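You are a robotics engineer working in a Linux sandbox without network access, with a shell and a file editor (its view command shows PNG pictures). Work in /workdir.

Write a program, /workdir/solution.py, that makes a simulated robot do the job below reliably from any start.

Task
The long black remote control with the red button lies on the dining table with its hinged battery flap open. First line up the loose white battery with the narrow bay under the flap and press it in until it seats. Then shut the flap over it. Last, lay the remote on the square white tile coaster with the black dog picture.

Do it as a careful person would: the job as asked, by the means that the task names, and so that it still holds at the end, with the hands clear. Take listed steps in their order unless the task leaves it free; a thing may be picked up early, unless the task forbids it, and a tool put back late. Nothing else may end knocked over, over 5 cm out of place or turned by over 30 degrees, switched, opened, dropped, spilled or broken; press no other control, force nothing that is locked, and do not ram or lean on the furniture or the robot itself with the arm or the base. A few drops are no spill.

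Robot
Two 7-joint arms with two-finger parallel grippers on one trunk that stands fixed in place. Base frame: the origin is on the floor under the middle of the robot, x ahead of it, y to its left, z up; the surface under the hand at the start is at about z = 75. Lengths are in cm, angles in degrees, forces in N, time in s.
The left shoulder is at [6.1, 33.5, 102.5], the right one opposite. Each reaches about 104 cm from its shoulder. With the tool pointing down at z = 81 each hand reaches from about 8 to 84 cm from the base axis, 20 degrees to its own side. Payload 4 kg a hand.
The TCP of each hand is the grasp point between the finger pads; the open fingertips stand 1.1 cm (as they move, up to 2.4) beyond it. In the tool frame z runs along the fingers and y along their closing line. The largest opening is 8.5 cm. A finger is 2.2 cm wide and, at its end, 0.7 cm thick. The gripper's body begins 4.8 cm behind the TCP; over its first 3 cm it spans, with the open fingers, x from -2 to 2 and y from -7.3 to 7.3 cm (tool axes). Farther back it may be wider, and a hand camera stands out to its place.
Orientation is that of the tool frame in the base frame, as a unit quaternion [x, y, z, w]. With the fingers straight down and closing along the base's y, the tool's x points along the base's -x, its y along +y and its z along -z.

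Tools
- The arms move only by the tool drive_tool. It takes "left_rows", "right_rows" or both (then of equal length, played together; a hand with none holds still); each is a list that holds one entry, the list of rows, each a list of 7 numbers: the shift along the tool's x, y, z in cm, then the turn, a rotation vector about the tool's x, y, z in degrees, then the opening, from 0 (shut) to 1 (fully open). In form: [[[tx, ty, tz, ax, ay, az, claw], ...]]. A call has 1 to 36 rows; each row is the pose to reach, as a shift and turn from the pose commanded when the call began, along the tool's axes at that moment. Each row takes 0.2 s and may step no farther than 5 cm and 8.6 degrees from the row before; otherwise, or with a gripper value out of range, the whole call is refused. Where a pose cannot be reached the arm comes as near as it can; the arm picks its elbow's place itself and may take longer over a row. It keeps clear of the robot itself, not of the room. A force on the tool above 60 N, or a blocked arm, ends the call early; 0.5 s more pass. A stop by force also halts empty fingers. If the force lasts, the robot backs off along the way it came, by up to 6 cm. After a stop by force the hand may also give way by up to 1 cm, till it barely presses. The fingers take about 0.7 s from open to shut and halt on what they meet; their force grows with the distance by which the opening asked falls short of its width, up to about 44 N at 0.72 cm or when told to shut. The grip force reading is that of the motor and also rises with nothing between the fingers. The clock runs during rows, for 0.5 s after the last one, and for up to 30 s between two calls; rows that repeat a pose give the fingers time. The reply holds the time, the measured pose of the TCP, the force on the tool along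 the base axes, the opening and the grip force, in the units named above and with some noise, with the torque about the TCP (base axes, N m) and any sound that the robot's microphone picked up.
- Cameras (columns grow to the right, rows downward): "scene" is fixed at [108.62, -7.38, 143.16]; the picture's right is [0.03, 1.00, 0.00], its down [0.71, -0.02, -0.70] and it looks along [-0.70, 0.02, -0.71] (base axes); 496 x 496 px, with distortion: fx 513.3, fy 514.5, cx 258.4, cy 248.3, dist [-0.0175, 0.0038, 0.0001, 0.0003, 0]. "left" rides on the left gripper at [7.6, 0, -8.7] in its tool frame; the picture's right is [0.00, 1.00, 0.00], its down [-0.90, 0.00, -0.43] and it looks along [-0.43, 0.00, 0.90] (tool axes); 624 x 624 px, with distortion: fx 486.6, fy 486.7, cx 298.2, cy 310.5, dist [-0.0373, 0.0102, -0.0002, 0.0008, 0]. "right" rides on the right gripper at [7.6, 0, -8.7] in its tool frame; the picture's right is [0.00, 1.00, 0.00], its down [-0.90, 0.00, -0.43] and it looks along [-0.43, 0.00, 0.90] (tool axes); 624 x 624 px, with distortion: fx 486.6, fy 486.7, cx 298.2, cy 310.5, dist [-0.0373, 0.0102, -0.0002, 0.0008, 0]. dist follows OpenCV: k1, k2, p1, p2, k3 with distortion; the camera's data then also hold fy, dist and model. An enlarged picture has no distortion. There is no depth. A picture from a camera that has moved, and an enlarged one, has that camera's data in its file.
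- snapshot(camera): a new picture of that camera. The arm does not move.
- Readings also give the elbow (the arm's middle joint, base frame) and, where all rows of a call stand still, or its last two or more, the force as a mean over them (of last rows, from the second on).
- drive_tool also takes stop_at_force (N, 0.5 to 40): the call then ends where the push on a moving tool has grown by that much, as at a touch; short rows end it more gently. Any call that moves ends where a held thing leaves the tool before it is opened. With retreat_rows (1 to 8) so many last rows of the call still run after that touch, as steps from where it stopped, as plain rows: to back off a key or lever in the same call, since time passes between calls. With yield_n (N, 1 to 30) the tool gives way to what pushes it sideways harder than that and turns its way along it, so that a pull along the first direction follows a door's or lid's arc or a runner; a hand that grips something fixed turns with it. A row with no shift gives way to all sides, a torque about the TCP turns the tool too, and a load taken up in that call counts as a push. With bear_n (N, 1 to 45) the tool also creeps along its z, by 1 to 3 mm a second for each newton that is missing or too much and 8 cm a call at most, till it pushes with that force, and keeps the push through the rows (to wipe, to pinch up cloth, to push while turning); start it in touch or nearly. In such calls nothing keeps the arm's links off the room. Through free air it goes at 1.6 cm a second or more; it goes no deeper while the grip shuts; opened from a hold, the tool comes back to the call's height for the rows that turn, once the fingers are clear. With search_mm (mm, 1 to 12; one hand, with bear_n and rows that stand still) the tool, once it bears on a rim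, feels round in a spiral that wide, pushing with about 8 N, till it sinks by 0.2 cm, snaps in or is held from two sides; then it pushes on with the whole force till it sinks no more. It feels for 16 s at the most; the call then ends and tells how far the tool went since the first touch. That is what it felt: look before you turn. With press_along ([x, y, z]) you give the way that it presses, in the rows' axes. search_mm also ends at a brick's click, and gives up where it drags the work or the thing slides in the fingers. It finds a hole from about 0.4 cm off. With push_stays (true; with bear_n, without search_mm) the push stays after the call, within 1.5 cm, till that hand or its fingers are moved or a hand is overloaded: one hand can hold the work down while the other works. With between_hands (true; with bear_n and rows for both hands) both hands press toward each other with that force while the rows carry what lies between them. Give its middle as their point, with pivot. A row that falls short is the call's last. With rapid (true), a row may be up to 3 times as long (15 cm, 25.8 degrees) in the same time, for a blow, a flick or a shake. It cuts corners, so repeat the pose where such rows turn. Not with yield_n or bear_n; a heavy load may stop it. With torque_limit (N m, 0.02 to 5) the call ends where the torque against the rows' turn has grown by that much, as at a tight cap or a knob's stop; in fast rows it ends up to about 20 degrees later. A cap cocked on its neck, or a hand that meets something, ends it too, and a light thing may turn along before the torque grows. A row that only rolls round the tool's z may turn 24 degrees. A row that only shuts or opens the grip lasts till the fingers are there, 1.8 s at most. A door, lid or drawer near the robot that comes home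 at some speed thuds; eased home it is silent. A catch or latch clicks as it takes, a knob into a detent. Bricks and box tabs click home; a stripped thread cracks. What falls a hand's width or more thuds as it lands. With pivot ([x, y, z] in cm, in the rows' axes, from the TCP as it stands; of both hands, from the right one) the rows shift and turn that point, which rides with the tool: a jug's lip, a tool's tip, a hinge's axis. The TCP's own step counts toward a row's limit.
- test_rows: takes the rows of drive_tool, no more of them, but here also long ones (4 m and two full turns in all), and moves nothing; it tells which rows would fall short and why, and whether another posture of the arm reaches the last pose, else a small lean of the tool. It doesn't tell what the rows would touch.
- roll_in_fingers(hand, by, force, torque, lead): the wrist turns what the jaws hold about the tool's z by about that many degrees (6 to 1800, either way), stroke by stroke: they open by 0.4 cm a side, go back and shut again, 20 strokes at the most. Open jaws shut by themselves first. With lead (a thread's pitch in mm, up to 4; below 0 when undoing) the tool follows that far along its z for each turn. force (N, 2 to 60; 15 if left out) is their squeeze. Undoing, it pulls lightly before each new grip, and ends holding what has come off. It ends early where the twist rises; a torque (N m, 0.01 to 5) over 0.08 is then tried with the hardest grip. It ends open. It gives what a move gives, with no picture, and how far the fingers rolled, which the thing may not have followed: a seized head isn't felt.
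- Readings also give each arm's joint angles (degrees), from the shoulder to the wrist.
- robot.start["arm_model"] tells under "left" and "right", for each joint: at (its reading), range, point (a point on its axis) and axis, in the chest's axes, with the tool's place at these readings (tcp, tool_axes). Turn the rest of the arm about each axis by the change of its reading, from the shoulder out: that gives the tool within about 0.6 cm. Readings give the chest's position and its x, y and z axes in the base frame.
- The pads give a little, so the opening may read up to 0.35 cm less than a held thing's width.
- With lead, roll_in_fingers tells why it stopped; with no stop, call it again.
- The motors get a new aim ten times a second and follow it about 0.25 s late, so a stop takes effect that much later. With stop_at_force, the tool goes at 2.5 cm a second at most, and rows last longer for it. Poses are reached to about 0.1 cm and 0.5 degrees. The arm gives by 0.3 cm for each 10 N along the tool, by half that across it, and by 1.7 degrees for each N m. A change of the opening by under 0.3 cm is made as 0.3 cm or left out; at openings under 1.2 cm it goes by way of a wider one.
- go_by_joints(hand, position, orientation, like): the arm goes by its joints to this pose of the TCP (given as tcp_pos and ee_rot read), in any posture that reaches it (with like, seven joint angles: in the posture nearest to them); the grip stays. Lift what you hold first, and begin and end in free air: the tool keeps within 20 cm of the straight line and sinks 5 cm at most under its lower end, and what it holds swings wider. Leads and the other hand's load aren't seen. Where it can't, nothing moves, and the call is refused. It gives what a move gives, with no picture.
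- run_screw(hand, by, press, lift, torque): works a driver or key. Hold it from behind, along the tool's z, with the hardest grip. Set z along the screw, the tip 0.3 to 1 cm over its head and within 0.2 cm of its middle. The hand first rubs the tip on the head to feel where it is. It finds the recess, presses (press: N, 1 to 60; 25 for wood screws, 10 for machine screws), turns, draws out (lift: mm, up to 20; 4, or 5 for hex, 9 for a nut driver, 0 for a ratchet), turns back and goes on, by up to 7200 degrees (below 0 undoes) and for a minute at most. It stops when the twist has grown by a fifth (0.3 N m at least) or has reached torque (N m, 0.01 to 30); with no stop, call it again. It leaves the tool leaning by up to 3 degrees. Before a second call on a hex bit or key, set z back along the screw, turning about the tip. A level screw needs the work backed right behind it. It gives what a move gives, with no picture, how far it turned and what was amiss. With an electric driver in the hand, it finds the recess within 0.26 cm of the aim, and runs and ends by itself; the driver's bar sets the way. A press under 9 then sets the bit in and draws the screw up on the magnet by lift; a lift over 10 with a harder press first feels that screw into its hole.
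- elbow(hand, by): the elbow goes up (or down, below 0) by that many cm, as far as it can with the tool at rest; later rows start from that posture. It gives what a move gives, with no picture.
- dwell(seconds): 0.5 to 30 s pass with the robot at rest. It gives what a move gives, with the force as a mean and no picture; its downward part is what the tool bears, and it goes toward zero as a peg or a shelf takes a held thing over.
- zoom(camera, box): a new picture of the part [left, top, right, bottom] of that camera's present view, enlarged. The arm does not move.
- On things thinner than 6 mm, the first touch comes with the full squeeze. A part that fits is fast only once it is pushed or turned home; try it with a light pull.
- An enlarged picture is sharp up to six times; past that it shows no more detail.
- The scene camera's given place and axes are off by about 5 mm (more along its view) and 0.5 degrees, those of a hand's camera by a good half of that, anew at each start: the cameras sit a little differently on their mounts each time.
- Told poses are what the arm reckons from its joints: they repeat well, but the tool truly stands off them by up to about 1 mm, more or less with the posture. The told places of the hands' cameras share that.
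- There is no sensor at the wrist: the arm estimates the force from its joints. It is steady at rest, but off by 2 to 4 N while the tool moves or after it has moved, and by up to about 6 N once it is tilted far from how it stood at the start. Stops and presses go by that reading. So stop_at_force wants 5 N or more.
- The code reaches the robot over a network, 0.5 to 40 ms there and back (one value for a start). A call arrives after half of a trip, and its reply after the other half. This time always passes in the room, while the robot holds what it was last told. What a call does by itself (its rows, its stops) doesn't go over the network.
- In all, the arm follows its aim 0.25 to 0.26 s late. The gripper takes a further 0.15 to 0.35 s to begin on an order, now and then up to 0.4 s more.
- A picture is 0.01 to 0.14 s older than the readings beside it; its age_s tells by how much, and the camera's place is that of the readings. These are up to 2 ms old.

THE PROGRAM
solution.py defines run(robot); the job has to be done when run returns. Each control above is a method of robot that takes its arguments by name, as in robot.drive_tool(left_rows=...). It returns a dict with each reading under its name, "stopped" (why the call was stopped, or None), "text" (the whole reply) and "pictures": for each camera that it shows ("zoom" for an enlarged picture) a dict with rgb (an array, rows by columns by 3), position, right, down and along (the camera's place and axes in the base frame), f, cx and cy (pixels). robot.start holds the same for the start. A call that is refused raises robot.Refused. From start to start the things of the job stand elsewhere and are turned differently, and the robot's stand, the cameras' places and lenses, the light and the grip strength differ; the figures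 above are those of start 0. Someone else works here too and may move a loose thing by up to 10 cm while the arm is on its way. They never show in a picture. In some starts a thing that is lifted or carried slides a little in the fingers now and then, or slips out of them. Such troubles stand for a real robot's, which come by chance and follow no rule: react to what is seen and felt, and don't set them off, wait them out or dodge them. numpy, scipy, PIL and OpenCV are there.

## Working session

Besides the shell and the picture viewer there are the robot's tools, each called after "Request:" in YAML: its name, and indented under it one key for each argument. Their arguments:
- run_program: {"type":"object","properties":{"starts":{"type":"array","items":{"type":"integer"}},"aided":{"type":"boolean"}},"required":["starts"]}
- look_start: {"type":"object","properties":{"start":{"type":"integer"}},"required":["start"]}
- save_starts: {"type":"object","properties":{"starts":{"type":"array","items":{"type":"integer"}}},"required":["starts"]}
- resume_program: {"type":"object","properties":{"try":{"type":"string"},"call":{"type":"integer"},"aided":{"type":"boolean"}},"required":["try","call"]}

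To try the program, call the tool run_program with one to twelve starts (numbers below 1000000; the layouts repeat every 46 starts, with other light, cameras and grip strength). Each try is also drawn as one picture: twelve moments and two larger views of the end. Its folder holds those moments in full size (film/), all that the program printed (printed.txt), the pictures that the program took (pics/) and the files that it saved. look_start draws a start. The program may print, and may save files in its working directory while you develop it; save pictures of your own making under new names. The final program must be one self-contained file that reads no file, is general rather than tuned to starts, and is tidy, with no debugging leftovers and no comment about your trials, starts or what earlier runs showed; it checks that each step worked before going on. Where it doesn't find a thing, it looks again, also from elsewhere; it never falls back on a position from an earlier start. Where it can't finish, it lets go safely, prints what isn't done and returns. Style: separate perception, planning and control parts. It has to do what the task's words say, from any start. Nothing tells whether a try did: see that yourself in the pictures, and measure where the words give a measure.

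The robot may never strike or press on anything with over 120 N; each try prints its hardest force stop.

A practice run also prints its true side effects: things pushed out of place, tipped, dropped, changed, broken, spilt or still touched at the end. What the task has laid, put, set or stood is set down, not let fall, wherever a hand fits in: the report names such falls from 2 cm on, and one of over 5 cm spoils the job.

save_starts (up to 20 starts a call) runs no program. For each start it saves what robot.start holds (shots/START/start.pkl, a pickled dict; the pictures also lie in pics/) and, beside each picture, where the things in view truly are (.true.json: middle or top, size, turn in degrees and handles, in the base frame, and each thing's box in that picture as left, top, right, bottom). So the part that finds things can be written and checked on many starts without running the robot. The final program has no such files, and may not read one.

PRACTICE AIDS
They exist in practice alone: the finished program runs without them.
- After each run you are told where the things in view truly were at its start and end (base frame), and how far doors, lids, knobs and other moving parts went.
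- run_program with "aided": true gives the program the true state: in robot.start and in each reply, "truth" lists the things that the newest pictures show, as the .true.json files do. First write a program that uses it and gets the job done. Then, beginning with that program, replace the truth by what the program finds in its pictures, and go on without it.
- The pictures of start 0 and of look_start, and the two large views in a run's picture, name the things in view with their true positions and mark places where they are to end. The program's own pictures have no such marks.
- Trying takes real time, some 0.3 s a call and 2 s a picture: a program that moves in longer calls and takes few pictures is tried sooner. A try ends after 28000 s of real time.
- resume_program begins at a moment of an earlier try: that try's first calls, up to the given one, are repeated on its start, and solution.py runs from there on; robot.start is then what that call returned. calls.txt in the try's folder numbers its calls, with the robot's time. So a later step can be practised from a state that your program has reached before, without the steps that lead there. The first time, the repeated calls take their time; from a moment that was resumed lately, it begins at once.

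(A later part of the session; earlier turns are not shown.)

View /tmp/a.png

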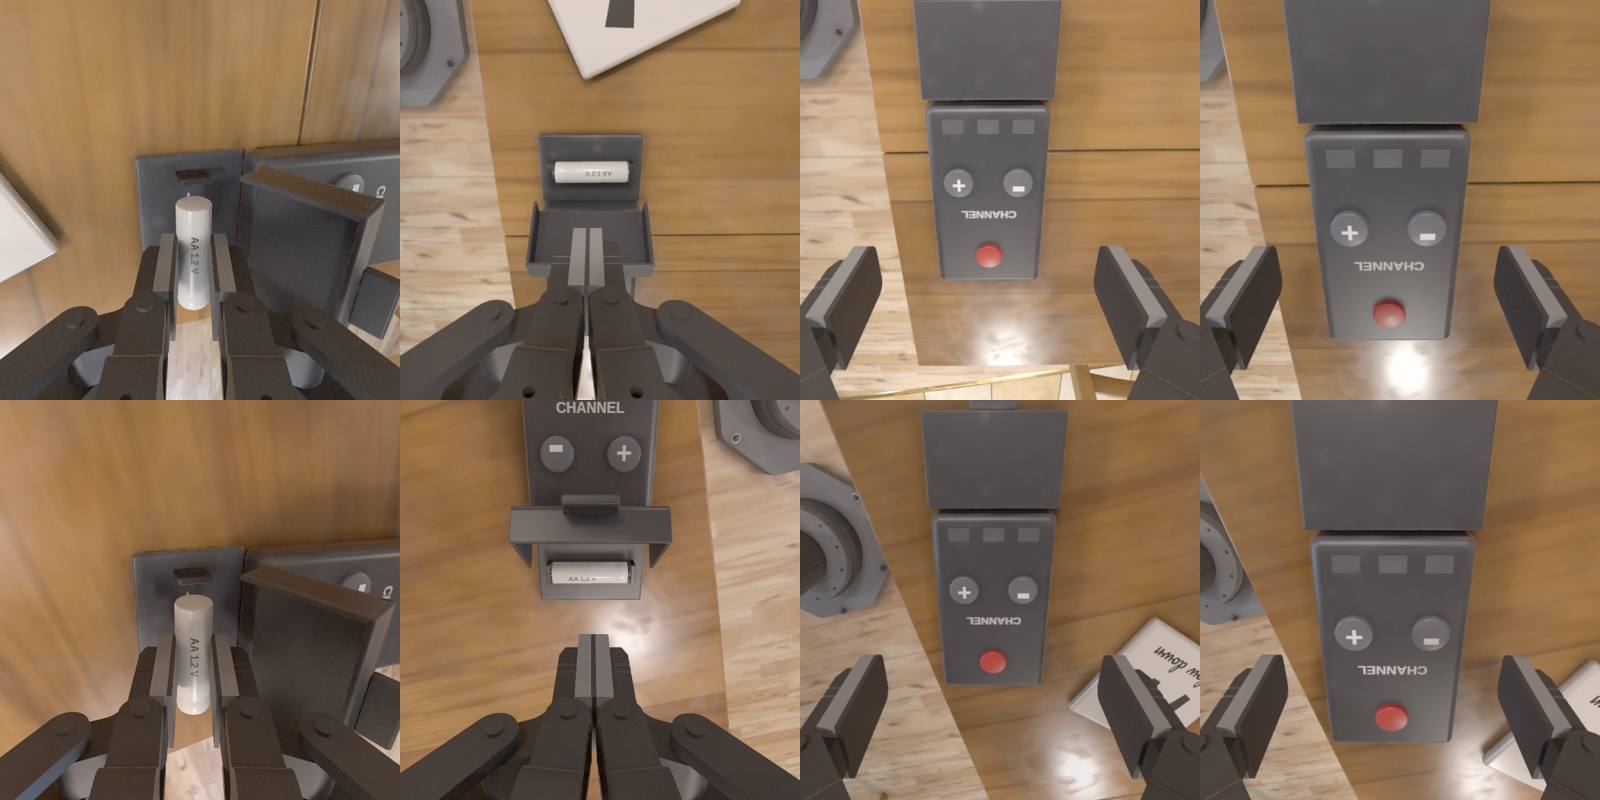

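Request:
run_program:
  starts: [195,196,197,198,199,200,201,202,203,204,205,206]

```text
start 195: the program ran to its end; ended at 295 s after 133 calls; force stops 0; side effects: none; picture: runs/045_start195/film.png
truly, at the start (base frame, cm): remote control middle [81.7, 0.7, 76.0], turned -84.0 degrees; remote control battery flap middle [78.8, 0.4, 80.2], turned to 118.0 degrees (shut 0.0, open 125.0); tile coaster middle [59.7, -29.5, 75.4], turned 94.0 degrees; battery middle [68.1, 20.0, 75.7], turned 180.0 degrees; remote control channel down button middle [82.3, 2.6, 77.2], slid to -0.0 (shut 0.0, open 0.2); remote control channel up button middle [82.7, -1.0, 77.2], slid to -0.0 (shut 0.0, open 0.2); back charger bay middle [88.8, 17.5, 78.6], slid to -0.0 (shut 0.0, open 0.0); front charger bay middle [88.8, 21.7, 78.6], slid to -0.0 (shut 0.0, open 0.0); battery charger middle [88.0, 19.2, 76.5], turned -180.0 degrees
truly, at the end (base frame, cm): remote control middle [60.0, -29.7, 76.8], turned 170.0 degrees; remote control battery flap middle [61.2, -22.7, 77.6], turned to -0.0 degrees (shut 0.0, open 125.0); tile coaster middle [59.7, -29.5, 75.4], turned 94.0 degrees; remote control power button middle [58.8, -35.8, 78.0], slid to -0.0 (shut 0.0, open 0.2); remote control channel up button middle [58.0, -30.2, 78.0], slid to -0.0 (shut 0.0, open 0.2); remote control channel down button middle [61.6, -30.8, 78.0], slid to -0.0 (shut 0.0, open 0.2); battery middle [61.2, -23.4, 76.9], turned 170.0 degrees; battery tester test button middle [79.6, 58.0, 77.2], slid to -0.0 (shut 0.0, open 0.2); candle lid middle [90.0, -20.0, 85.2], turned 180.0 degrees; battery tester middle [83.0, 58.0, 76.6], turned -90.0 degrees
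truly, parts that move: remote control battery flap turns from 0 (shut) to 125 (open) degrees: 118 at the start, -0 to 119 on the way, -0 at the end; remote control channel down button slides from 0 (shut) to 2 (open) mm: -0 at the start, -0 to -0 on the way, -0 at the end; remote control channel up button slides from 0 (shut) to 2 (open) mm: -0 at the start, -0 to -0 on the way, -0 at the end; back charger bay slides from 0 (shut) to 0 (open) mm: -0 at the start, -0 to -0 on the way, -0 at the end; front charger bay slides from 0 (shut) to 0 (open) mm: -0 at the start, -0 to -0 on the way, -0 at the end; lighter switch slides from 0 (shut) to 10 (open) mm: 0 at the start, 0 to 0 on the way, 0 at the end; remote control power button slides from 0 (shut) to 2 (open) mm: -0 at the start, -0 to -0 on the way, -0 at the end; battery tester test button slides from 0 (shut) to 2 (open) mm: -0 at the start, -0 to -0 on the way, -0 at the end
Moving the remote control with the left hand.
Putting the battery into the bay with the left hand.
Shutting the flap with the right hand.
Laying the remote control on the coaster with the right hand.
Done: the battery is seated, the flap is shut and the remote control lies on the coaster.

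start 196: the program ran to its end; ended at 346 s after 150 calls; force stops 0; side effects: none; picture: runs/045_start196/film.png
truly, at the start (base frame, cm): remote control middle [57.0, 14.0, 76.0], turned 40.0 degrees; remote control battery flap middle [58.8, 11.8, 80.2], turned to 118.0 degrees (shut 0.0, open 125.0); tile coaster middle [56.6, -5.3, 75.4], turned -151.0 degrees; remote control power button middle [52.9, 18.8, 77.2], slid to -0.0 (shut 0.0, open 0.2); remote control channel up button middle [57.8, 15.8, 77.2], slid to -0.0 (shut 0.0, open 0.2); battery middle [68.1, 25.0, 75.7], turned -180.0 degrees; remote control channel down button middle [55.0, 13.5, 77.2], slid to -0.0 (shut 0.0, open 0.2); front charger bay middle [88.8, 26.7, 78.6], slid to -0.0 (shut 0.0, open 0.0); candle lid middle [90.0, -15.0, 85.2], turned -180.0 degrees; battery charger middle [88.0, 24.2, 76.5], turned -180.0 degrees; back charger bay middle [88.8, 22.5, 78.6], slid to -0.0 (shut 0.0, open 0.0); arc lighter middle [93.3, 35.0, 75.7], turned -90.0 degrees; candle snuffer middle [90.8, 41.0, 76.6], turned -90.0 degrees; lighter switch middle [91.2, 35.0, 76.7], slid to 0.0 (shut 0.0, open 1.0); jar candle middle [90.0, -15.0, 80.0], turned -180.0 degrees
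truly, at the end (base frame, cm): remote control middle [56.5, -5.3, 76.8], turned 20.0 degrees; remote control battery flap middle [59.0, -12.0, 77.6], turned to -0.0 degrees (shut 0.0, open 125.0); tile coaster middle [56.6, -5.3, 75.4], turned -151.0 degrees; battery middle [58.7, -11.3, 76.9], turned 19.0 degrees; remote control channel down button middle [54.6, -5.1, 78.0], slid to -0.0 (shut 0.0, open 0.2); remote control channel up button middle [57.9, -3.9, 78.0], slid to -0.0 (shut 0.0, open 0.2); front charger bay middle [88.8, 26.7, 78.6], slid to -0.0 (shut 0.0, open 0.0)
truly, parts that move: remote control battery flap turns from 0 (shut) to 125 (open) degrees: 118 at the start, -0 to 119.3 on the way, -0 at the end; remote control power button slides from 0 (shut) to 2 (open) mm: -0 at the start, -0 to -0 on the way, -0 at the end; remote control channel up button slides from 0 (shut) to 2 (open) mm: -0 at the start, -0 to -0 on the way, -0 at the end; remote control channel down button slides from 0 (shut) to 2 (open) mm: -0 at the start, -0 to -0 on the way, -0 at the end; front charger bay slides from 0 (shut) to 0 (open) mm: -0 at the start, -0 to -0 on the way, -0 at the end; back charger bay slides from 0 (shut) to 0 (open) mm: -0 at the start, -0 to -0 on the way, -0 at the end; lighter switch slides from 0 (shut) to 10 (open) mm: 0 at the start, 0 to 0 on the way, 0 at the end
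Putting the battery into the bay with the left hand.
Trouble: the thing slipped out of the fingers.
Putting the battery into the bay with the left hand.
Shutting the flap with the left hand.
Laying the remote control on the coaster with the left hand.
Done: the battery is seated, the flap is shut and the remote control lies on the coaster.

start 197: the program ran to its end; ended at 337 s after 154 calls; force stops 0; side effects: none; picture: runs/045_start197/film.png
truly, at the start (base frame, cm): remote control middle [91.8, -1.3, 76.0], turned 43.0 degrees; remote control battery flap middle [93.7, -3.4, 80.2], turned to 118.0 degrees (shut 0.0, open 125.0); tile coaster middle [60.0, -28.1, 75.4], turned 21.0 degrees; battery middle [68.1, 20.0, 75.7], turned 180.0 degrees; candle lid middle [90.0, -20.0, 85.2], turned 180.0 degrees
truly, at the end (base frame, cm): remote control middle [59.8, -28.2, 76.8], turned 149.0 degrees; remote control battery flap middle [63.4, -22.1, 77.6], turned to -0.0 degrees (shut 0.0, open 125.0); tile coaster middle [60.0, -28.1, 75.4], turned 21.0 degrees; remote control power button middle [56.6, -33.6, 78.0], slid to -0.0 (shut 0.0, open 0.2); remote control channel down button middle [60.9, -29.8, 78.0], slid to -0.0 (shut 0.0, open 0.2); remote control channel up button middle [57.8, -28.0, 78.0], slid to -0.0 (shut 0.0, open 0.2); battery middle [63.1, -22.7, 76.9], turned 149.0 degrees; candle lid middle [90.0, -20.0, 85.2], turned 180.0 degrees
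truly, parts that move: remote control battery flap turns from 0 (shut) to 125 (open) degrees: 118 at the start, -0 to 118.2 on the way, -0 at the end; front charger bay slides from 0 (shut) to 0 (open) mm: -0 at the start, -0 to -0 on the way, -0 at the end; back charger bay slides from 0 (shut) to 0 (open) mm: -0 at the start, -0 to -0 on the way, -0 at the end; lighter switch slides from 0 (shut) to 10 (open) mm: 0 at the start, 0 to 0 on the way, 0 at the end; remote control power button slides from 0 (shut) to 2 (open) mm: -0 at the start, -0 to -0 on the way, -0 at the end; remote control channel down button slides from 0 (shut) to 2 (open) mm: -0 at the start, -0 to -0 on the way, -0 at the end; remote control channel up button slides from 0 (shut) to 2 (open) mm: -0 at the start, -0 to -0 on the way, -0 at the end
Moving the remote control with the left hand.
Putting the battery into the bay with the left hand.
Shutting the flap with the left hand.
Laying the remote control on the coaster with the right hand.
Trouble: the thing slipped out of the fingers.
Laying the remote control on the coaster with the right hand.
Done: the battery is seated, the flap is shut and the remote control lies on the coaster.

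start 198: the program ran to its end; ended at 363 s after 149 calls; force stops 0; side effects: none; picture: runs/045_start198/film.png
truly, at the start (base frame, cm): remote control middle [88.4, 0.0, 76.0], turned -84.0 degrees; remote control battery flap middle [85.5, -0.3, 80.2], turned to 118.0 degrees (shut 0.0, open 125.0); tile coaster middle [56.8, -1.3, 75.4], turned -19.0 degrees; battery middle [68.1, 20.0, 75.7], turned 180.0 degrees; candle lid middle [90.0, -20.0, 85.2], turned 180.0 degrees; jar candle middle [90.0, -20.0, 80.0], turned 180.0 degrees
truly, at the end (base frame, cm): remote control middle [56.7, -1.3, 76.8], turned -180.0 degrees; remote control battery flap middle [56.7, 5.8, 77.6], turned to -0.0 degrees (shut 0.0, open 125.0); tile coaster middle [56.8, -1.3, 75.4], turned -19.0 degrees; remote control power button middle [56.7, -7.6, 78.0], slid to -0.0 (shut 0.0, open 0.2); battery tester test button middle [79.6, 58.0, 77.2], slid to -0.0 (shut 0.0, open 0.2); battery middle [56.8, 5.0, 76.9], turned -179.0 degrees; candle lid middle [90.0, -20.0, 85.2], turned 180.0 degrees; remote control channel up button middle [54.9, -2.2, 78.0], slid to -0.0 (shut 0.0, open 0.2); remote control channel down button middle [58.5, -2.2, 78.0], slid to -0.0 (shut 0.0, open 0.2)
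truly, parts that move: remote control battery flap turns from 0 (shut) to 125 (open) degrees: 118 at the start, -0 to 119.9 on the way, -0 at the end; battery tester test button slides from 0 (shut) to 2 (open) mm: -0 at the start, -0 to -0 on the way, -0 at the end; front charger bay slides from 0 (shut) to 0 (open) mm: -0 at the start, -0 to -0 on the way, -0 at the end; back charger bay slides from 0 (shut) to 0 (open) mm: -0 at the start, -0 to -0 on the way, -0 at the end; lighter switch slides from 0 (shut) to 10 (open) mm: 0 at the start, 0 to 0 on the way, 0 at the end; remote control channel down button slides from 0 (shut) to 2 (open) mm: -0 at the start, -0 to -0 on the way, -0 at the end; remote control channel up button slides from 0 (shut) to 2 (open) mm: -0 at the start, -0 to -0 on the way, -0 at the end; remote control power button slides from 0 (shut) to 2 (open) mm: -0 at the start, -0 to -0 on the way, -0 at the end
Moving the remote control with the left hand.
Putting the battery into the bay with the left hand.
Shutting the flap with the right hand.
Laying the remote control on the coaster with the right hand.
Done: the battery is seated, the flap is shut and the remote control lies on the coaster.

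start 199: the program ran to its end; ended at 387 s after 156 calls; force stops 0; side effects: none; picture: runs/045_start199/film.png
truly, at the start (base frame, cm): remote control middle [63.1, -2.7, 76.0], turned -128.0 degrees; remote control battery flap middle [60.8, -1.0, 80.2], turned to 118.0 degrees (shut 0.0, open 125.0); tile coaster middle [59.6, -23.2, 75.4], turned 123.0 degrees; battery middle [68.1, 15.0, 75.7], turned -180.0 degrees; remote control channel up button middle [62.7, -4.7, 77.2], slid to -0.0 (shut 0.0, open 0.2); remote control power button middle [68.0, -6.6, 77.2], slid to -0.0 (shut 0.0, open 0.2); remote control channel down button middle [64.9, -1.9, 77.2], slid to -0.0 (shut 0.0, open 0.2); candle lid middle [90.0, -25.0, 85.2], turned -180.0 degrees; jar candle middle [90.0, -25.0, 80.0], turned -180.0 degrees; front charger bay middle [88.8, 16.7, 78.6], slid to -0.0 (shut 0.0, open 0.0); back charger bay middle [88.8, 12.5, 78.6], slid to -0.0 (shut 0.0, open 0.0); battery charger middle [88.0, 14.2, 76.5], turned -180.0 degrees
truly, at the end (base frame, cm): remote control middle [59.7, -23.1, 76.8], turned 160.0 degrees; remote control battery flap middle [62.2, -16.4, 77.6], turned to -0.0 degrees (shut 0.0, open 125.0); tile coaster middle [59.6, -23.2, 75.4], turned 123.0 degrees; remote control power button middle [57.5, -28.9, 78.0], slid to -0.0 (shut 0.0, open 0.2); remote control channel up button middle [57.7, -23.2, 78.0], slid to -0.0 (shut 0.0, open 0.2); remote control channel down button middle [61.1, -24.5, 78.0], slid to -0.0 (shut 0.0, open 0.2); battery middle [62.0, -17.1, 76.9], turned 160.0 degrees; battery tester test button middle [79.6, 53.0, 77.2], slid to -0.0 (shut 0.0, open 0.2); candle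 lid middle [90.0, -25.0, 85.2], turned -180.0 degrees; battery tester middle [83.0, 53.0, 76.6], turned -90.0 degrees
truly, parts that move: remote control battery flap turns from 0 (shut) to 125 (open) degrees: 118 at the start, -0 to 119.6 on the way, -0 at the end; remote control channel up button slides from 0 (shut) to 2 (open) mm: -0 at the start, -0 to -0 on the way, -0 at the end; remote control power button slides from 0 (shut) to 2 (open) mm: -0 at the start, -0 to -0 on the way, -0 at the end; remote control channel down button slides from 0 (shut) to 2 (open) mm: -0 at the start, -0 to -0 on the way, -0 at the end; front charger bay slides from 0 (shut) to 0 (open) mm: -0 at the start, -0 to -0 on the way, -0 at the end; back charger bay slides from 0 (shut) to 0 (open) mm: -0 at the start, -0 to -0 on the way, -0 at the end; battery tester test button slides from 0 (shut) to 2 (open) mm: -0 at the start, -0 to -0 on the way, -0 at the end; lighter switch slides from 0 (shut) to 10 (open) mm: 0 at the start, 0 to 0 on the way, 0 at the end
Moving the remote control with the right hand.
Putting the battery into the bay with the left hand.
Shutting the flap with the left hand.
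Laying the remote control on the coaster with the right hand.
Done: the battery is seated, the flap is shut and the remote control lies on the coaster.

start 200: the program ran to its end; ended at 309 s after 137 calls; force stops 0; side effects: none; picture: runs/045_start200/film.png
truly, at the start (base frame, cm): remote control middle [70.6, -2.4, 76.0], turned 167.0 degrees; remote control battery flap middle [71.2, 0.4, 80.2], turned to 118.0 degrees (shut 0.0, open 125.0); tile coaster middle [56.9, -34.8, 75.4], turned 25.0 degrees; battery middle [68.1, 20.0, 75.7], turned 180.0 degrees; remote control power button middle [69.2, -8.5, 77.2], slid to -0.0 (shut 0.0, open 0.2); remote control channel up button middle [68.6, -2.8, 77.2], slid to -0.0 (shut 0.0, open 0.2); remote control channel down button middle [72.1, -3.6, 77.2], slid to -0.0 (shut 0.0, open 0.2)
truly, at the end (base frame, cm): remote control middle [57.1, -34.9, 76.8], turned 170.0 degrees; remote control battery flap middle [58.3, -27.9, 77.6], turned to -0.0 degrees (shut 0.0, open 125.0); tile coaster middle [56.9, -34.8, 75.4], turned 25.0 degrees; remote control channel up button middle [55.2, -35.4, 78.0], slid to -0.0 (shut 0.0, open 0.2); remote control power button middle [56.0, -41.0, 78.0], slid to -0.0 (shut 0.0, open 0.2); remote control channel down button middle [58.7, -36.0, 78.0], slid to -0.0 (shut 0.0, open 0.2); battery middle [58.2, -28.6, 76.9], turned 170.0 degrees; battery tester test button middle [79.6, 58.0, 77.2], slid to -0.0 (shut 0.0, open 0.2); candle lid middle [90.0, -20.0, 85.2], turned 180.0 degrees
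truly, parts that move: remote control battery flap turns from 0 (shut) to 125 (open) degrees: 118 at the start, -0 to 118.1 on the way, -0 at the end; remote control power button slides from 0 (shut) to 2 (open) mm: -0 at the start, -0 to -0 on the way, -0 at the end; remote control channel up button slides from 0 (shut) to 2 (open) mm: -0 at the start, -0 to -0 on the way, -0 at the end; remote control channel down button slides from 0 (shut) to 2 (open) mm: -0 at the start, -0 to -0 on the way, -0 at the end; front charger bay slides from 0 (shut) to 0 (open) mm: -0 at the start, -0 to -0 on the way, -0 at the end; back charger bay slides from 0 (shut) to 0 (open) mm: -0 at the start, -0 to -0 on the way, -0 at the end; lighter switch slides from 0 (shut) to 10 (open) mm: 0 at the start, 0 to 0 on the way, 0 at the end; battery tester test button slides from 0 (shut) to 2 (open) mm: -0 at the start, -0 to -0 on the way, -0 at the end
Moving the remote control with the right hand.
Putting the battery into the bay with the left hand.
Shutting the flap with the left hand.
Laying the remote control on the coaster with the right hand.
Done: the battery is seated, the flap is shut and the remote control lies on the coaster.

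start 201: the program ran to its end; ended at 329 s after 139 calls; force stops 0; side effects: none; picture: runs/045_start201/film.png
truly, at the start (base frame, cm): remote control middle [88.2, -4.9, 76.0], turned -39.0 degrees; remote control battery flap middle [86.4, -7.1, 80.2], turned to 118.0 degrees (shut 0.0, open 125.0); tile coaster middle [60.1, -3.0, 75.4], turned 176.0 degrees; battery middle [68.1, 15.0, 75.7], turned -180.0 degrees; back charger bay middle [88.8, 12.5, 78.6], slid to -0.0 (shut 0.0, open 0.0); front charger bay middle [88.8, 16.7, 78.6], slid to -0.0 (shut 0.0, open 0.0); battery charger middle [88.0, 14.2, 76.5], turned -180.0 degrees; remote control channel down button middle [87.4, -3.1, 77.2], slid to -0.0 (shut 0.0, open 0.2); candle lid middle [90.0, -25.0, 85.2], turned -180.0 degrees
truly, at the end (base frame, cm): remote control middle [60.2, -2.8, 76.8], turned -140.0 degrees; remote control battery flap middle [55.7, 2.7, 77.6], turned to -0.0 degrees (shut 0.0, open 125.0); tile coaster middle [60.1, -3.0, 75.4], turned 176.0 degrees; battery tester test button middle [79.6, 53.0, 77.2], slid to -0.0 (shut 0.0, open 0.2); remote control power button middle [64.2, -7.6, 78.0], slid to -0.0 (shut 0.0, open 0.2); candle lid middle [90.0, -25.0, 85.2], turned -180.0 degrees; remote control channel up button middle [59.4, -4.6, 78.0], slid to -0.0 (shut 0.0, open 0.2); battery tester middle [83.0, 53.0, 76.6], turned -90.0 degrees; battery middle [56.2, 2.1, 76.9], turned -140.0 degrees; remote control channel down button middle [62.2, -2.3, 78.0], slid to -0.0 (shut 0.0, open 0.2)
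truly, parts that move: remote control battery flap turns from 0 (shut) to 125 (open) degrees: 118 at the start, -0 to 122.5 on the way, -0 at the end; back charger bay slides from 0 (shut) to 0 (open) mm: -0 at the start, -0 to -0 on the way, -0 at the end; front charger bay slides from 0 (shut) to 0 (open) mm: -0 at the start, -0 to -0 on the way, -0 at the end; remote control channel down button slides from 0 (shut) to 2 (open) mm: -0 at the start, -0 to -0 on the way, -0 at the end; battery tester test button slides from 0 (shut) to 2 (open) mm: -0 at the start, -0 to -0 on the way, -0 at the end; lighter switch slides from 0 (shut) to 10 (open) mm: 0 at the start, 0 to 0 on the way, 0 at the end; remote control power button slides from 0 (shut) to 2 (open) mm: -0 at the start, -0 to -0 on the way, -0 at the end; remote control channel up button slides from 0 (shut) to 2 (open) mm: -0 at the start, -0 to -0 on the way, -0 at the end
Moving the remote control with the right hand.
Putting the battery into the bay with the left hand.
Shutting the flap with the right hand.
Laying the remote control on the coaster with the right hand.
Done: the battery is seated, the flap is shut and the remote control lies on the coaster.

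start 202: the program ran to its end; ended at 607 s after 244 calls; force stops 0; side effects: none; picture: runs/045_start202/film.png
truly, at the start (base frame, cm): remote control middle [79.2, 0.9, 76.0], turned 100.0 degrees; remote control battery flap middle [82.1, 1.4, 80.2], turned to 118.0 degrees (shut 0.0, open 125.0); tile coaster middle [59.1, -11.3, 75.4], turned 4.0 degrees; battery middle [68.1, 20.0, 75.7], turned -180.0 degrees; remote control power button middle [73.1, -0.1, 77.2], slid to -0.0 (shut 0.0, open 0.2); front charger bay middle [88.8, 21.7, 78.6], slid to -0.0 (shut 0.0, open 0.0); remote control channel down button middle [78.7, -1.0, 77.2], slid to -0.0 (shut 0.0, open 0.2); battery charger middle [88.0, 19.2, 76.5], turned -180.0 degrees; candle snuffer middle [90.8, 36.0, 76.6], turned -90.0 degrees; arc lighter middle [93.3, 30.0, 75.7], turned -90.0 degrees; back charger bay middle [88.8, 17.5, 78.6], slid to -0.0 (shut 0.0, open 0.0); battery tester test button middle [79.6, 58.0, 77.2], slid to -0.0 (shut 0.0, open 0.2); lighter switch middle [91.2, 30.0, 76.7], slid to 0.0 (shut 0.0, open 1.0); remote control channel up button middle [78.1, 2.6, 77.2], slid to -0.0 (shut 0.0, open 0.2); candle lid middle [90.0, -20.0, 85.2], turned -180.0 degrees; battery tester middle [83.0, 58.0, 76.6], turned -90.0 degrees
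truly, at the end (base frame, cm): remote control middle [59.3, -11.3, 76.8], turned 50.0 degrees; remote control battery flap middle [64.7, -15.8, 77.6], turned to -0.0 degrees (shut 0.0, open 125.0); tile coaster middle [59.1, -11.3, 75.4], turned 4.0 degrees; battery middle [64.1, -15.4, 76.9], turned 49.0 degrees; remote control channel down button middle [57.5, -12.1, 78.0], slid to -0.0 (shut 0.0, open 0.2); remote control channel up button middle [59.8, -9.3, 78.0], slid to -0.0 (shut 0.0, open 0.2); remote control power button middle [54.5, -7.3, 78.0], slid to -0.0 (shut 0.0, open 0.2); candle lid middle [90.0, -20.0, 85.2], turned -180.0 degrees
truly, parts that move: remote control battery flap turns from 0 (shut) to 125 (open) degrees: 118 at the start, -0 to 119.7 on the way, -0 at the end; remote control power button slides from 0 (shut) to 2 (open) mm: -0 at the start, -0 to -0 on the way, -0 at the end; front charger bay slides from 0 (shut) to 0 (open) mm: -0 at the start, -0 to -0 on the way, -0 at the end; remote control channel down button slides from 0 (shut) to 2 (open) mm: -0 at the start, -0 to -0 on the way, -0 at the end; back charger bay slides from 0 (shut) to 0 (open) mm: -0 at the start, -0 to -0 on the way, -0 at the end; battery tester test button slides from 0 (shut) to 2 (open) mm: -0 at the start, -0 to -0 on the way, -0 at the end; lighter switch slides from 0 (shut) to 10 (open) mm: 0 at the start, 0 to 0 on the way, 0 at the end; remote control channel up button slides from 0 (shut) to 2 (open) mm: -0 at the start, -0 to -0 on the way, -0 at the end
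Moving the remote control with the right hand.
Trouble: the thing slipped out of the fingers.
Moving the remote control with the right hand.
Putting the battery into the bay with the left hand.
Trouble: the thing slipped out of the fingers.
Moving the remote control with the left hand.
Putting the battery into the bay with the left hand.
Shutting the flap with the left hand.
Laying the remote control on the coaster with the left hand.
Done: the battery is seated, the flap is shut and the remote control lies on the coaster.

start 203: the program ran to its end; ended at 307 s after 134 calls; force stops 0; side effects: none; picture: runs/045_start203/film.png
truly, at the start (base frame, cm): remote control middle [70.5, 5.5, 76.0], turned -77.0 degrees; remote control battery flap middle [67.7, 4.9, 80.2], turned to 118.0 degrees (shut 0.0, open 125.0); tile coaster middle [70.4, -11.9, 75.4], turned -162.0 degrees; battery middle [73.1, 15.0, 75.7], turned 180.0 degrees; remote control channel up button middle [71.7, 3.9, 77.2], slid to -0.0 (shut 0.0, open 0.2); remote control channel down button middle [70.9, 7.5, 77.2], slid to -0.0 (shut 0.0, open 0.2)
truly, at the end (base frame, cm): remote control middle [70.3, -12.0, 76.8], turned 160.0 degrees; remote control battery flap middle [72.7, -5.4, 77.6], turned to -0.0 degrees (shut 0.0, open 125.0); tile coaster middle [70.4, -11.9, 75.4], turned -162.0 degrees; remote control power button middle [68.1, -17.9, 78.0], slid to -0.0 (shut 0.0, open 0.2); remote control channel up button middle [68.3, -12.2, 78.0], slid to -0.0 (shut 0.0, open 0.2); remote control channel down button middle [71.7, -13.5, 78.0], slid to -0.0 (shut 0.0, open 0.2); battery tester test button middle [84.6, 53.0, 77.2], slid to -0.0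 (shut 0.0, open 0.2)
truly, parts that move: remote control battery flap turns from 0 (shut) to 125 (open) degrees: 118 at the start, -0 to 119.7 on the way, -0 at the end; remote control channel up button slides from 0 (shut) to 2 (open) mm: -0 at the start, -0 to -0 on the way, -0 at the end; remote control channel down button slides from 0 (shut) to 2 (open) mm: -0 at the start, -0 to -0 on the way, -0 at the end; remote control power button slides from 0 (shut) to 2 (open) mm: -0 at the start, -0 to -0 on the way, -0 at the end; battery tester test button slides from 0 (shut) to 2 (open) mm: -0 at the start, -0 to -0 on the way, -0 at the end; front charger bay slides from 0 (shut) to 0 (open) mm: -0 at the start, -0 to -0 on the way, -0 at the end; back charger bay slides from 0 (shut) to 0 (open) mm: -0 at the start, -0 to -0 on the way, -0 at the end; lighter switch slides from 0 (shut) to 10 (open) mm: 0 at the start, 0 to 0 on the way, 0 at the end
Moving the remote control with the left hand.
Putting the battery into the bay with the left hand.
Shutting the flap with the left hand.
Laying the remote control on the coaster with the right hand.
Done: the battery is seated, the flap is shut and the remote control lies on the coaster.

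start 204: the program ran to its end; ended at 306 s after 135 calls; force stops 0; side effects: none; picture: runs/045_start204/film.png
truly, at the start (base frame, cm): remote control middle [81.8, 5.9, 76.0], turned -108.0 degrees; remote control battery flap middle [79.0, 6.8, 80.2], turned to 118.0 degrees (shut 0.0, open 125.0); tile coaster middle [62.0, -23.3, 75.4], turned 149.0 degrees; battery middle [73.1, 20.0, 75.7], turned 180.0 degrees; remote control channel up button middle [82.0, 4.0, 77.2], slid to -0.0 (shut 0.0, open 0.2); remote control channel down button middle [83.1, 7.4, 77.2], slid to -0.0 (shut 0.0, open 0.2)
truly, at the end (base frame, cm): remote control middle [61.8, -23.5, 76.8], turned 160.0 degrees; remote control battery flap middle [64.2, -16.8, 77.6], turned to -0.0 degrees (shut 0.0, open 125.0); tile coaster middle [62.0, -23.3, 75.4], turned 149.0 degrees; remote control power button middle [59.7, -29.4, 78.0], slid to -0.0 (shut 0.0, open 0.2); remote control channel up button middle [59.8, -23.7, 78.0], slid to -0.0 (shut 0.0, open 0.2); remote control channel down button middle [63.2, -24.9, 78.0], slid to -0.0 (shut 0.0, open 0.2); battery middle [64.0, -17.6, 76.9], turned 160.0 degrees
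truly, parts that move: remote control battery flap turns from 0 (shut) to 125 (open) degrees: 118 at the start, -0 to 119.9 on the way, -0 at the end; remote control channel up button slides from 0 (shut) to 2 (open) mm: -0 at the start, -0 to -0 on the way, -0 at the end; remote control channel down button slides from 0 (shut) to 2 (open) mm: -0 at the start, -0 to -0 on the way, -0 at the end; front charger bay slides from 0 (shut) to 0 (open) mm: -0 at the start, -0 to -0 on the way, -0 at the end; back charger bay slides from 0 (shut) to 0 (open) mm: -0 at the start, -0 to -0 on the way, -0 at the end; remote control power button slides from 0 (shut) to 2 (open) mm: -0 at the start, -0 to -0 on the way, -0 at the end; lighter switch slides from 0 (shut) to 10 (open) mm: 0 at the start, 0 to 0 on the way, 0 at the end; battery tester test button slides from 0 (shut) to 2 (open) mm: -0 at the start, -0 to -0 on the way, -0 at the end
Moving the remote control with the left hand.
Putting the battery into the bay with the left hand.
Shutting the flap with the left hand.
Laying the remote control on the coaster with the right hand.
Done: the battery is seated, the flap is shut and the remote control lies on the coaster.

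start 205: the program ran to its end; ended at 301 s after 134 calls; force stops 0; side effects: none; picture: runs/045_start205/film.png
truly, at the start (base frame, cm): remote control middle [62.8, 6.1, 76.0], turned -2.0 degrees; remote control battery flap middle [62.7, 3.2, 80.2], turned to 118.0 degrees (shut 0.0, open 125.0); tile coaster middle [60.6, -12.4, 75.4], turned 63.0 degrees; remote control power button middle [63.0, 12.3, 77.2], slid to -0.0 (shut 0.0, open 0.2); remote control channel down button middle [61.0, 7.0, 77.2], slid to -0.0 (shut 0.0, open 0.2); remote control channel up button middle [64.6, 6.8, 77.2], slid to -0.0 (shut 0.0, open 0.2); battery middle [73.1, 25.0, 75.7], turned -180.0 degrees
truly, at the end (base frame, cm): remote control middle [60.8, -12.5, 76.8], turned 161.0 degrees; remote control battery flap middle [63.2, -5.8, 77.6], turned to -0.0 degrees (shut 0.0, open 125.0); tile coaster middle [60.6, -12.4, 75.4], turned 63.0 degrees; remote control power button middle [58.7, -18.4, 78.0], slid to -0.0 (shut 0.0, open 0.2); remote control channel down button middle [62.2, -13.9, 78.0], slid to -0.0 (shut 0.0, open 0.2); remote control channel up button middle [58.8, -12.7, 78.0], slid to -0.0 (shut 0.0, open 0.2); battery middle [63.0, -6.5, 76.9], turned 161.0 degrees
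truly, parts that move: remote control battery flap turns from 0 (shut) to 125 (open) degrees: 118 at the start, -0 to 123.3 on the way, -0 at the end; remote control power button slides from 0 (shut) to 2 (open) mm: -0 at the start, -0 to -0 on the way, -0 at the end; remote control channel down button slides from 0 (shut) to 2 (open) mm: -0 at the start, -0 to -0 on the way, -0 at the end; remote control channel up button slides from 0 (shut) to 2 (open) mm: -0 at the start, -0 to -0 on the way, -0 at the end; front charger bay slides from 0 (shut) to 0 (open) mm: -0 at the start, -0 to -0 on the way, -0 at the end; back charger bay slides from 0 (shut) to 0 (open) mm: -0 at the start, -0 to -0 on the way, -0 at the end; lighter switch slides from 0 (shut) to 10 (open) mm: 0 at the start, 0 to 0 on the way, 0 at the end; battery tester test button slides from 0 (shut) to 2 (open) mm: -0 at the start, -0 to -0 on the way, -0 at the end
Moving the remote control with the left hand.
Putting the battery into the bay with the left hand.
Shutting the flap with the left hand.
Laying the remote control on the coaster with the right hand.
Done: the battery is seated, the flap is shut and the remote control lies on the coaster.

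start 206: the program ran to its end; ended at 408 s after 159 calls; force stops 0; side effects: none; picture: runs/045_start206/film.png
truly, at the start (base frame, cm): remote control middle [66.8, 8.1, 76.0], turned -95.0 degrees; remote control battery flap middle [63.9, 8.4, 80.2], turned to 118.0 degrees (shut 0.0, open 125.0); tile coaster middle [56.3, -43.1, 75.4], turned 121.0 degrees; battery middle [68.1, 15.0, 75.7], turned -180.0 degrees; remote control channel down button middle [67.8, 9.8, 77.2], slid to -0.0 (shut 0.0, open 0.2); remote control channel up button middle [67.4, 6.3, 77.2], slid to -0.0 (shut 0.0, open 0.2); remote control power button middle [73.0, 7.6, 77.2], slid to -0.0 (shut 0.0, open 0.2); candle lid middle [90.0, -25.0, 85.2], turned -180.0 degrees; front charger bay middle [88.8, 16.7, 78.6], slid to -0.0 (shut 0.0, open 0.0)
truly, at the end (base frame, cm): remote control middle [56.1, -43.2, 76.8], turned 160.0 degrees; remote control battery flap middle [58.5, -36.6, 77.6], turned to -0.0 degrees (shut 0.0, open 125.0); tile coaster middle [56.3, -43.1, 75.4], turned 121.0 degrees; remote control channel up button middle [54.1, -43.4, 78.0], slid to -0.0 (shut 0.0, open 0.2); remote control channel down button middle [57.5, -44.6, 78.0], slid to -0.0 (shut 0.0, open 0.2); battery middle [58.3, -37.3, 76.9], turned 160.0 degrees; remote control power button middle [53.9, -49.1, 78.0], slid to -0.0 (shut 0.0, open 0.2); candle lid middle [90.0, -25.0, 85.2], turned -180.0 degrees; battery tester middle [83.0, 53.0, 76.6], turned -90.0 degrees
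truly, parts that move: remote control battery flap turns from 0 (shut) to 125 (open) degrees: 118 at the start, -0 to 119.6 on the way, -0 at the end; remote control channel down button slides from 0 (shut) to 2 (open) mm: -0 at the start, -0 to -0 on the way, -0 at the end; remote control channel up button slides from 0 (shut) to 2 (open) mm: -0 at the start, -0 to -0 on the way, -0 at the end; remote control power button slides from 0 (shut) to 2 (open) mm: -0 at the start, -0 to -0 on the way, -0 at the end; front charger bay slides from 0 (shut) to 0 (open) mm: -0 at the start, -0 to -0 on the way, -0 at the end; battery tester test button slides from 0 (shut) to 2 (open) mm: -0 at the start, -0 to -0 on the way, -0 at the end; back charger bay slides from 0 (shut) to 0 (open) mm: -0 at the start, -0 to -0 on the way, -0 at the end; lighter switch slides from 0 (shut) to 10 (open) mm: 0 at the start, 0 to 0 on the way, 0 at the end
Moving the remote control with the left hand.
Putting the battery into the bay with the left hand.
Shutting the flap with the right hand.
Laying the remote control on the coaster with the right hand.
Done: the battery is seated, the flap is shut and the remote control lies on the coaster.
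```

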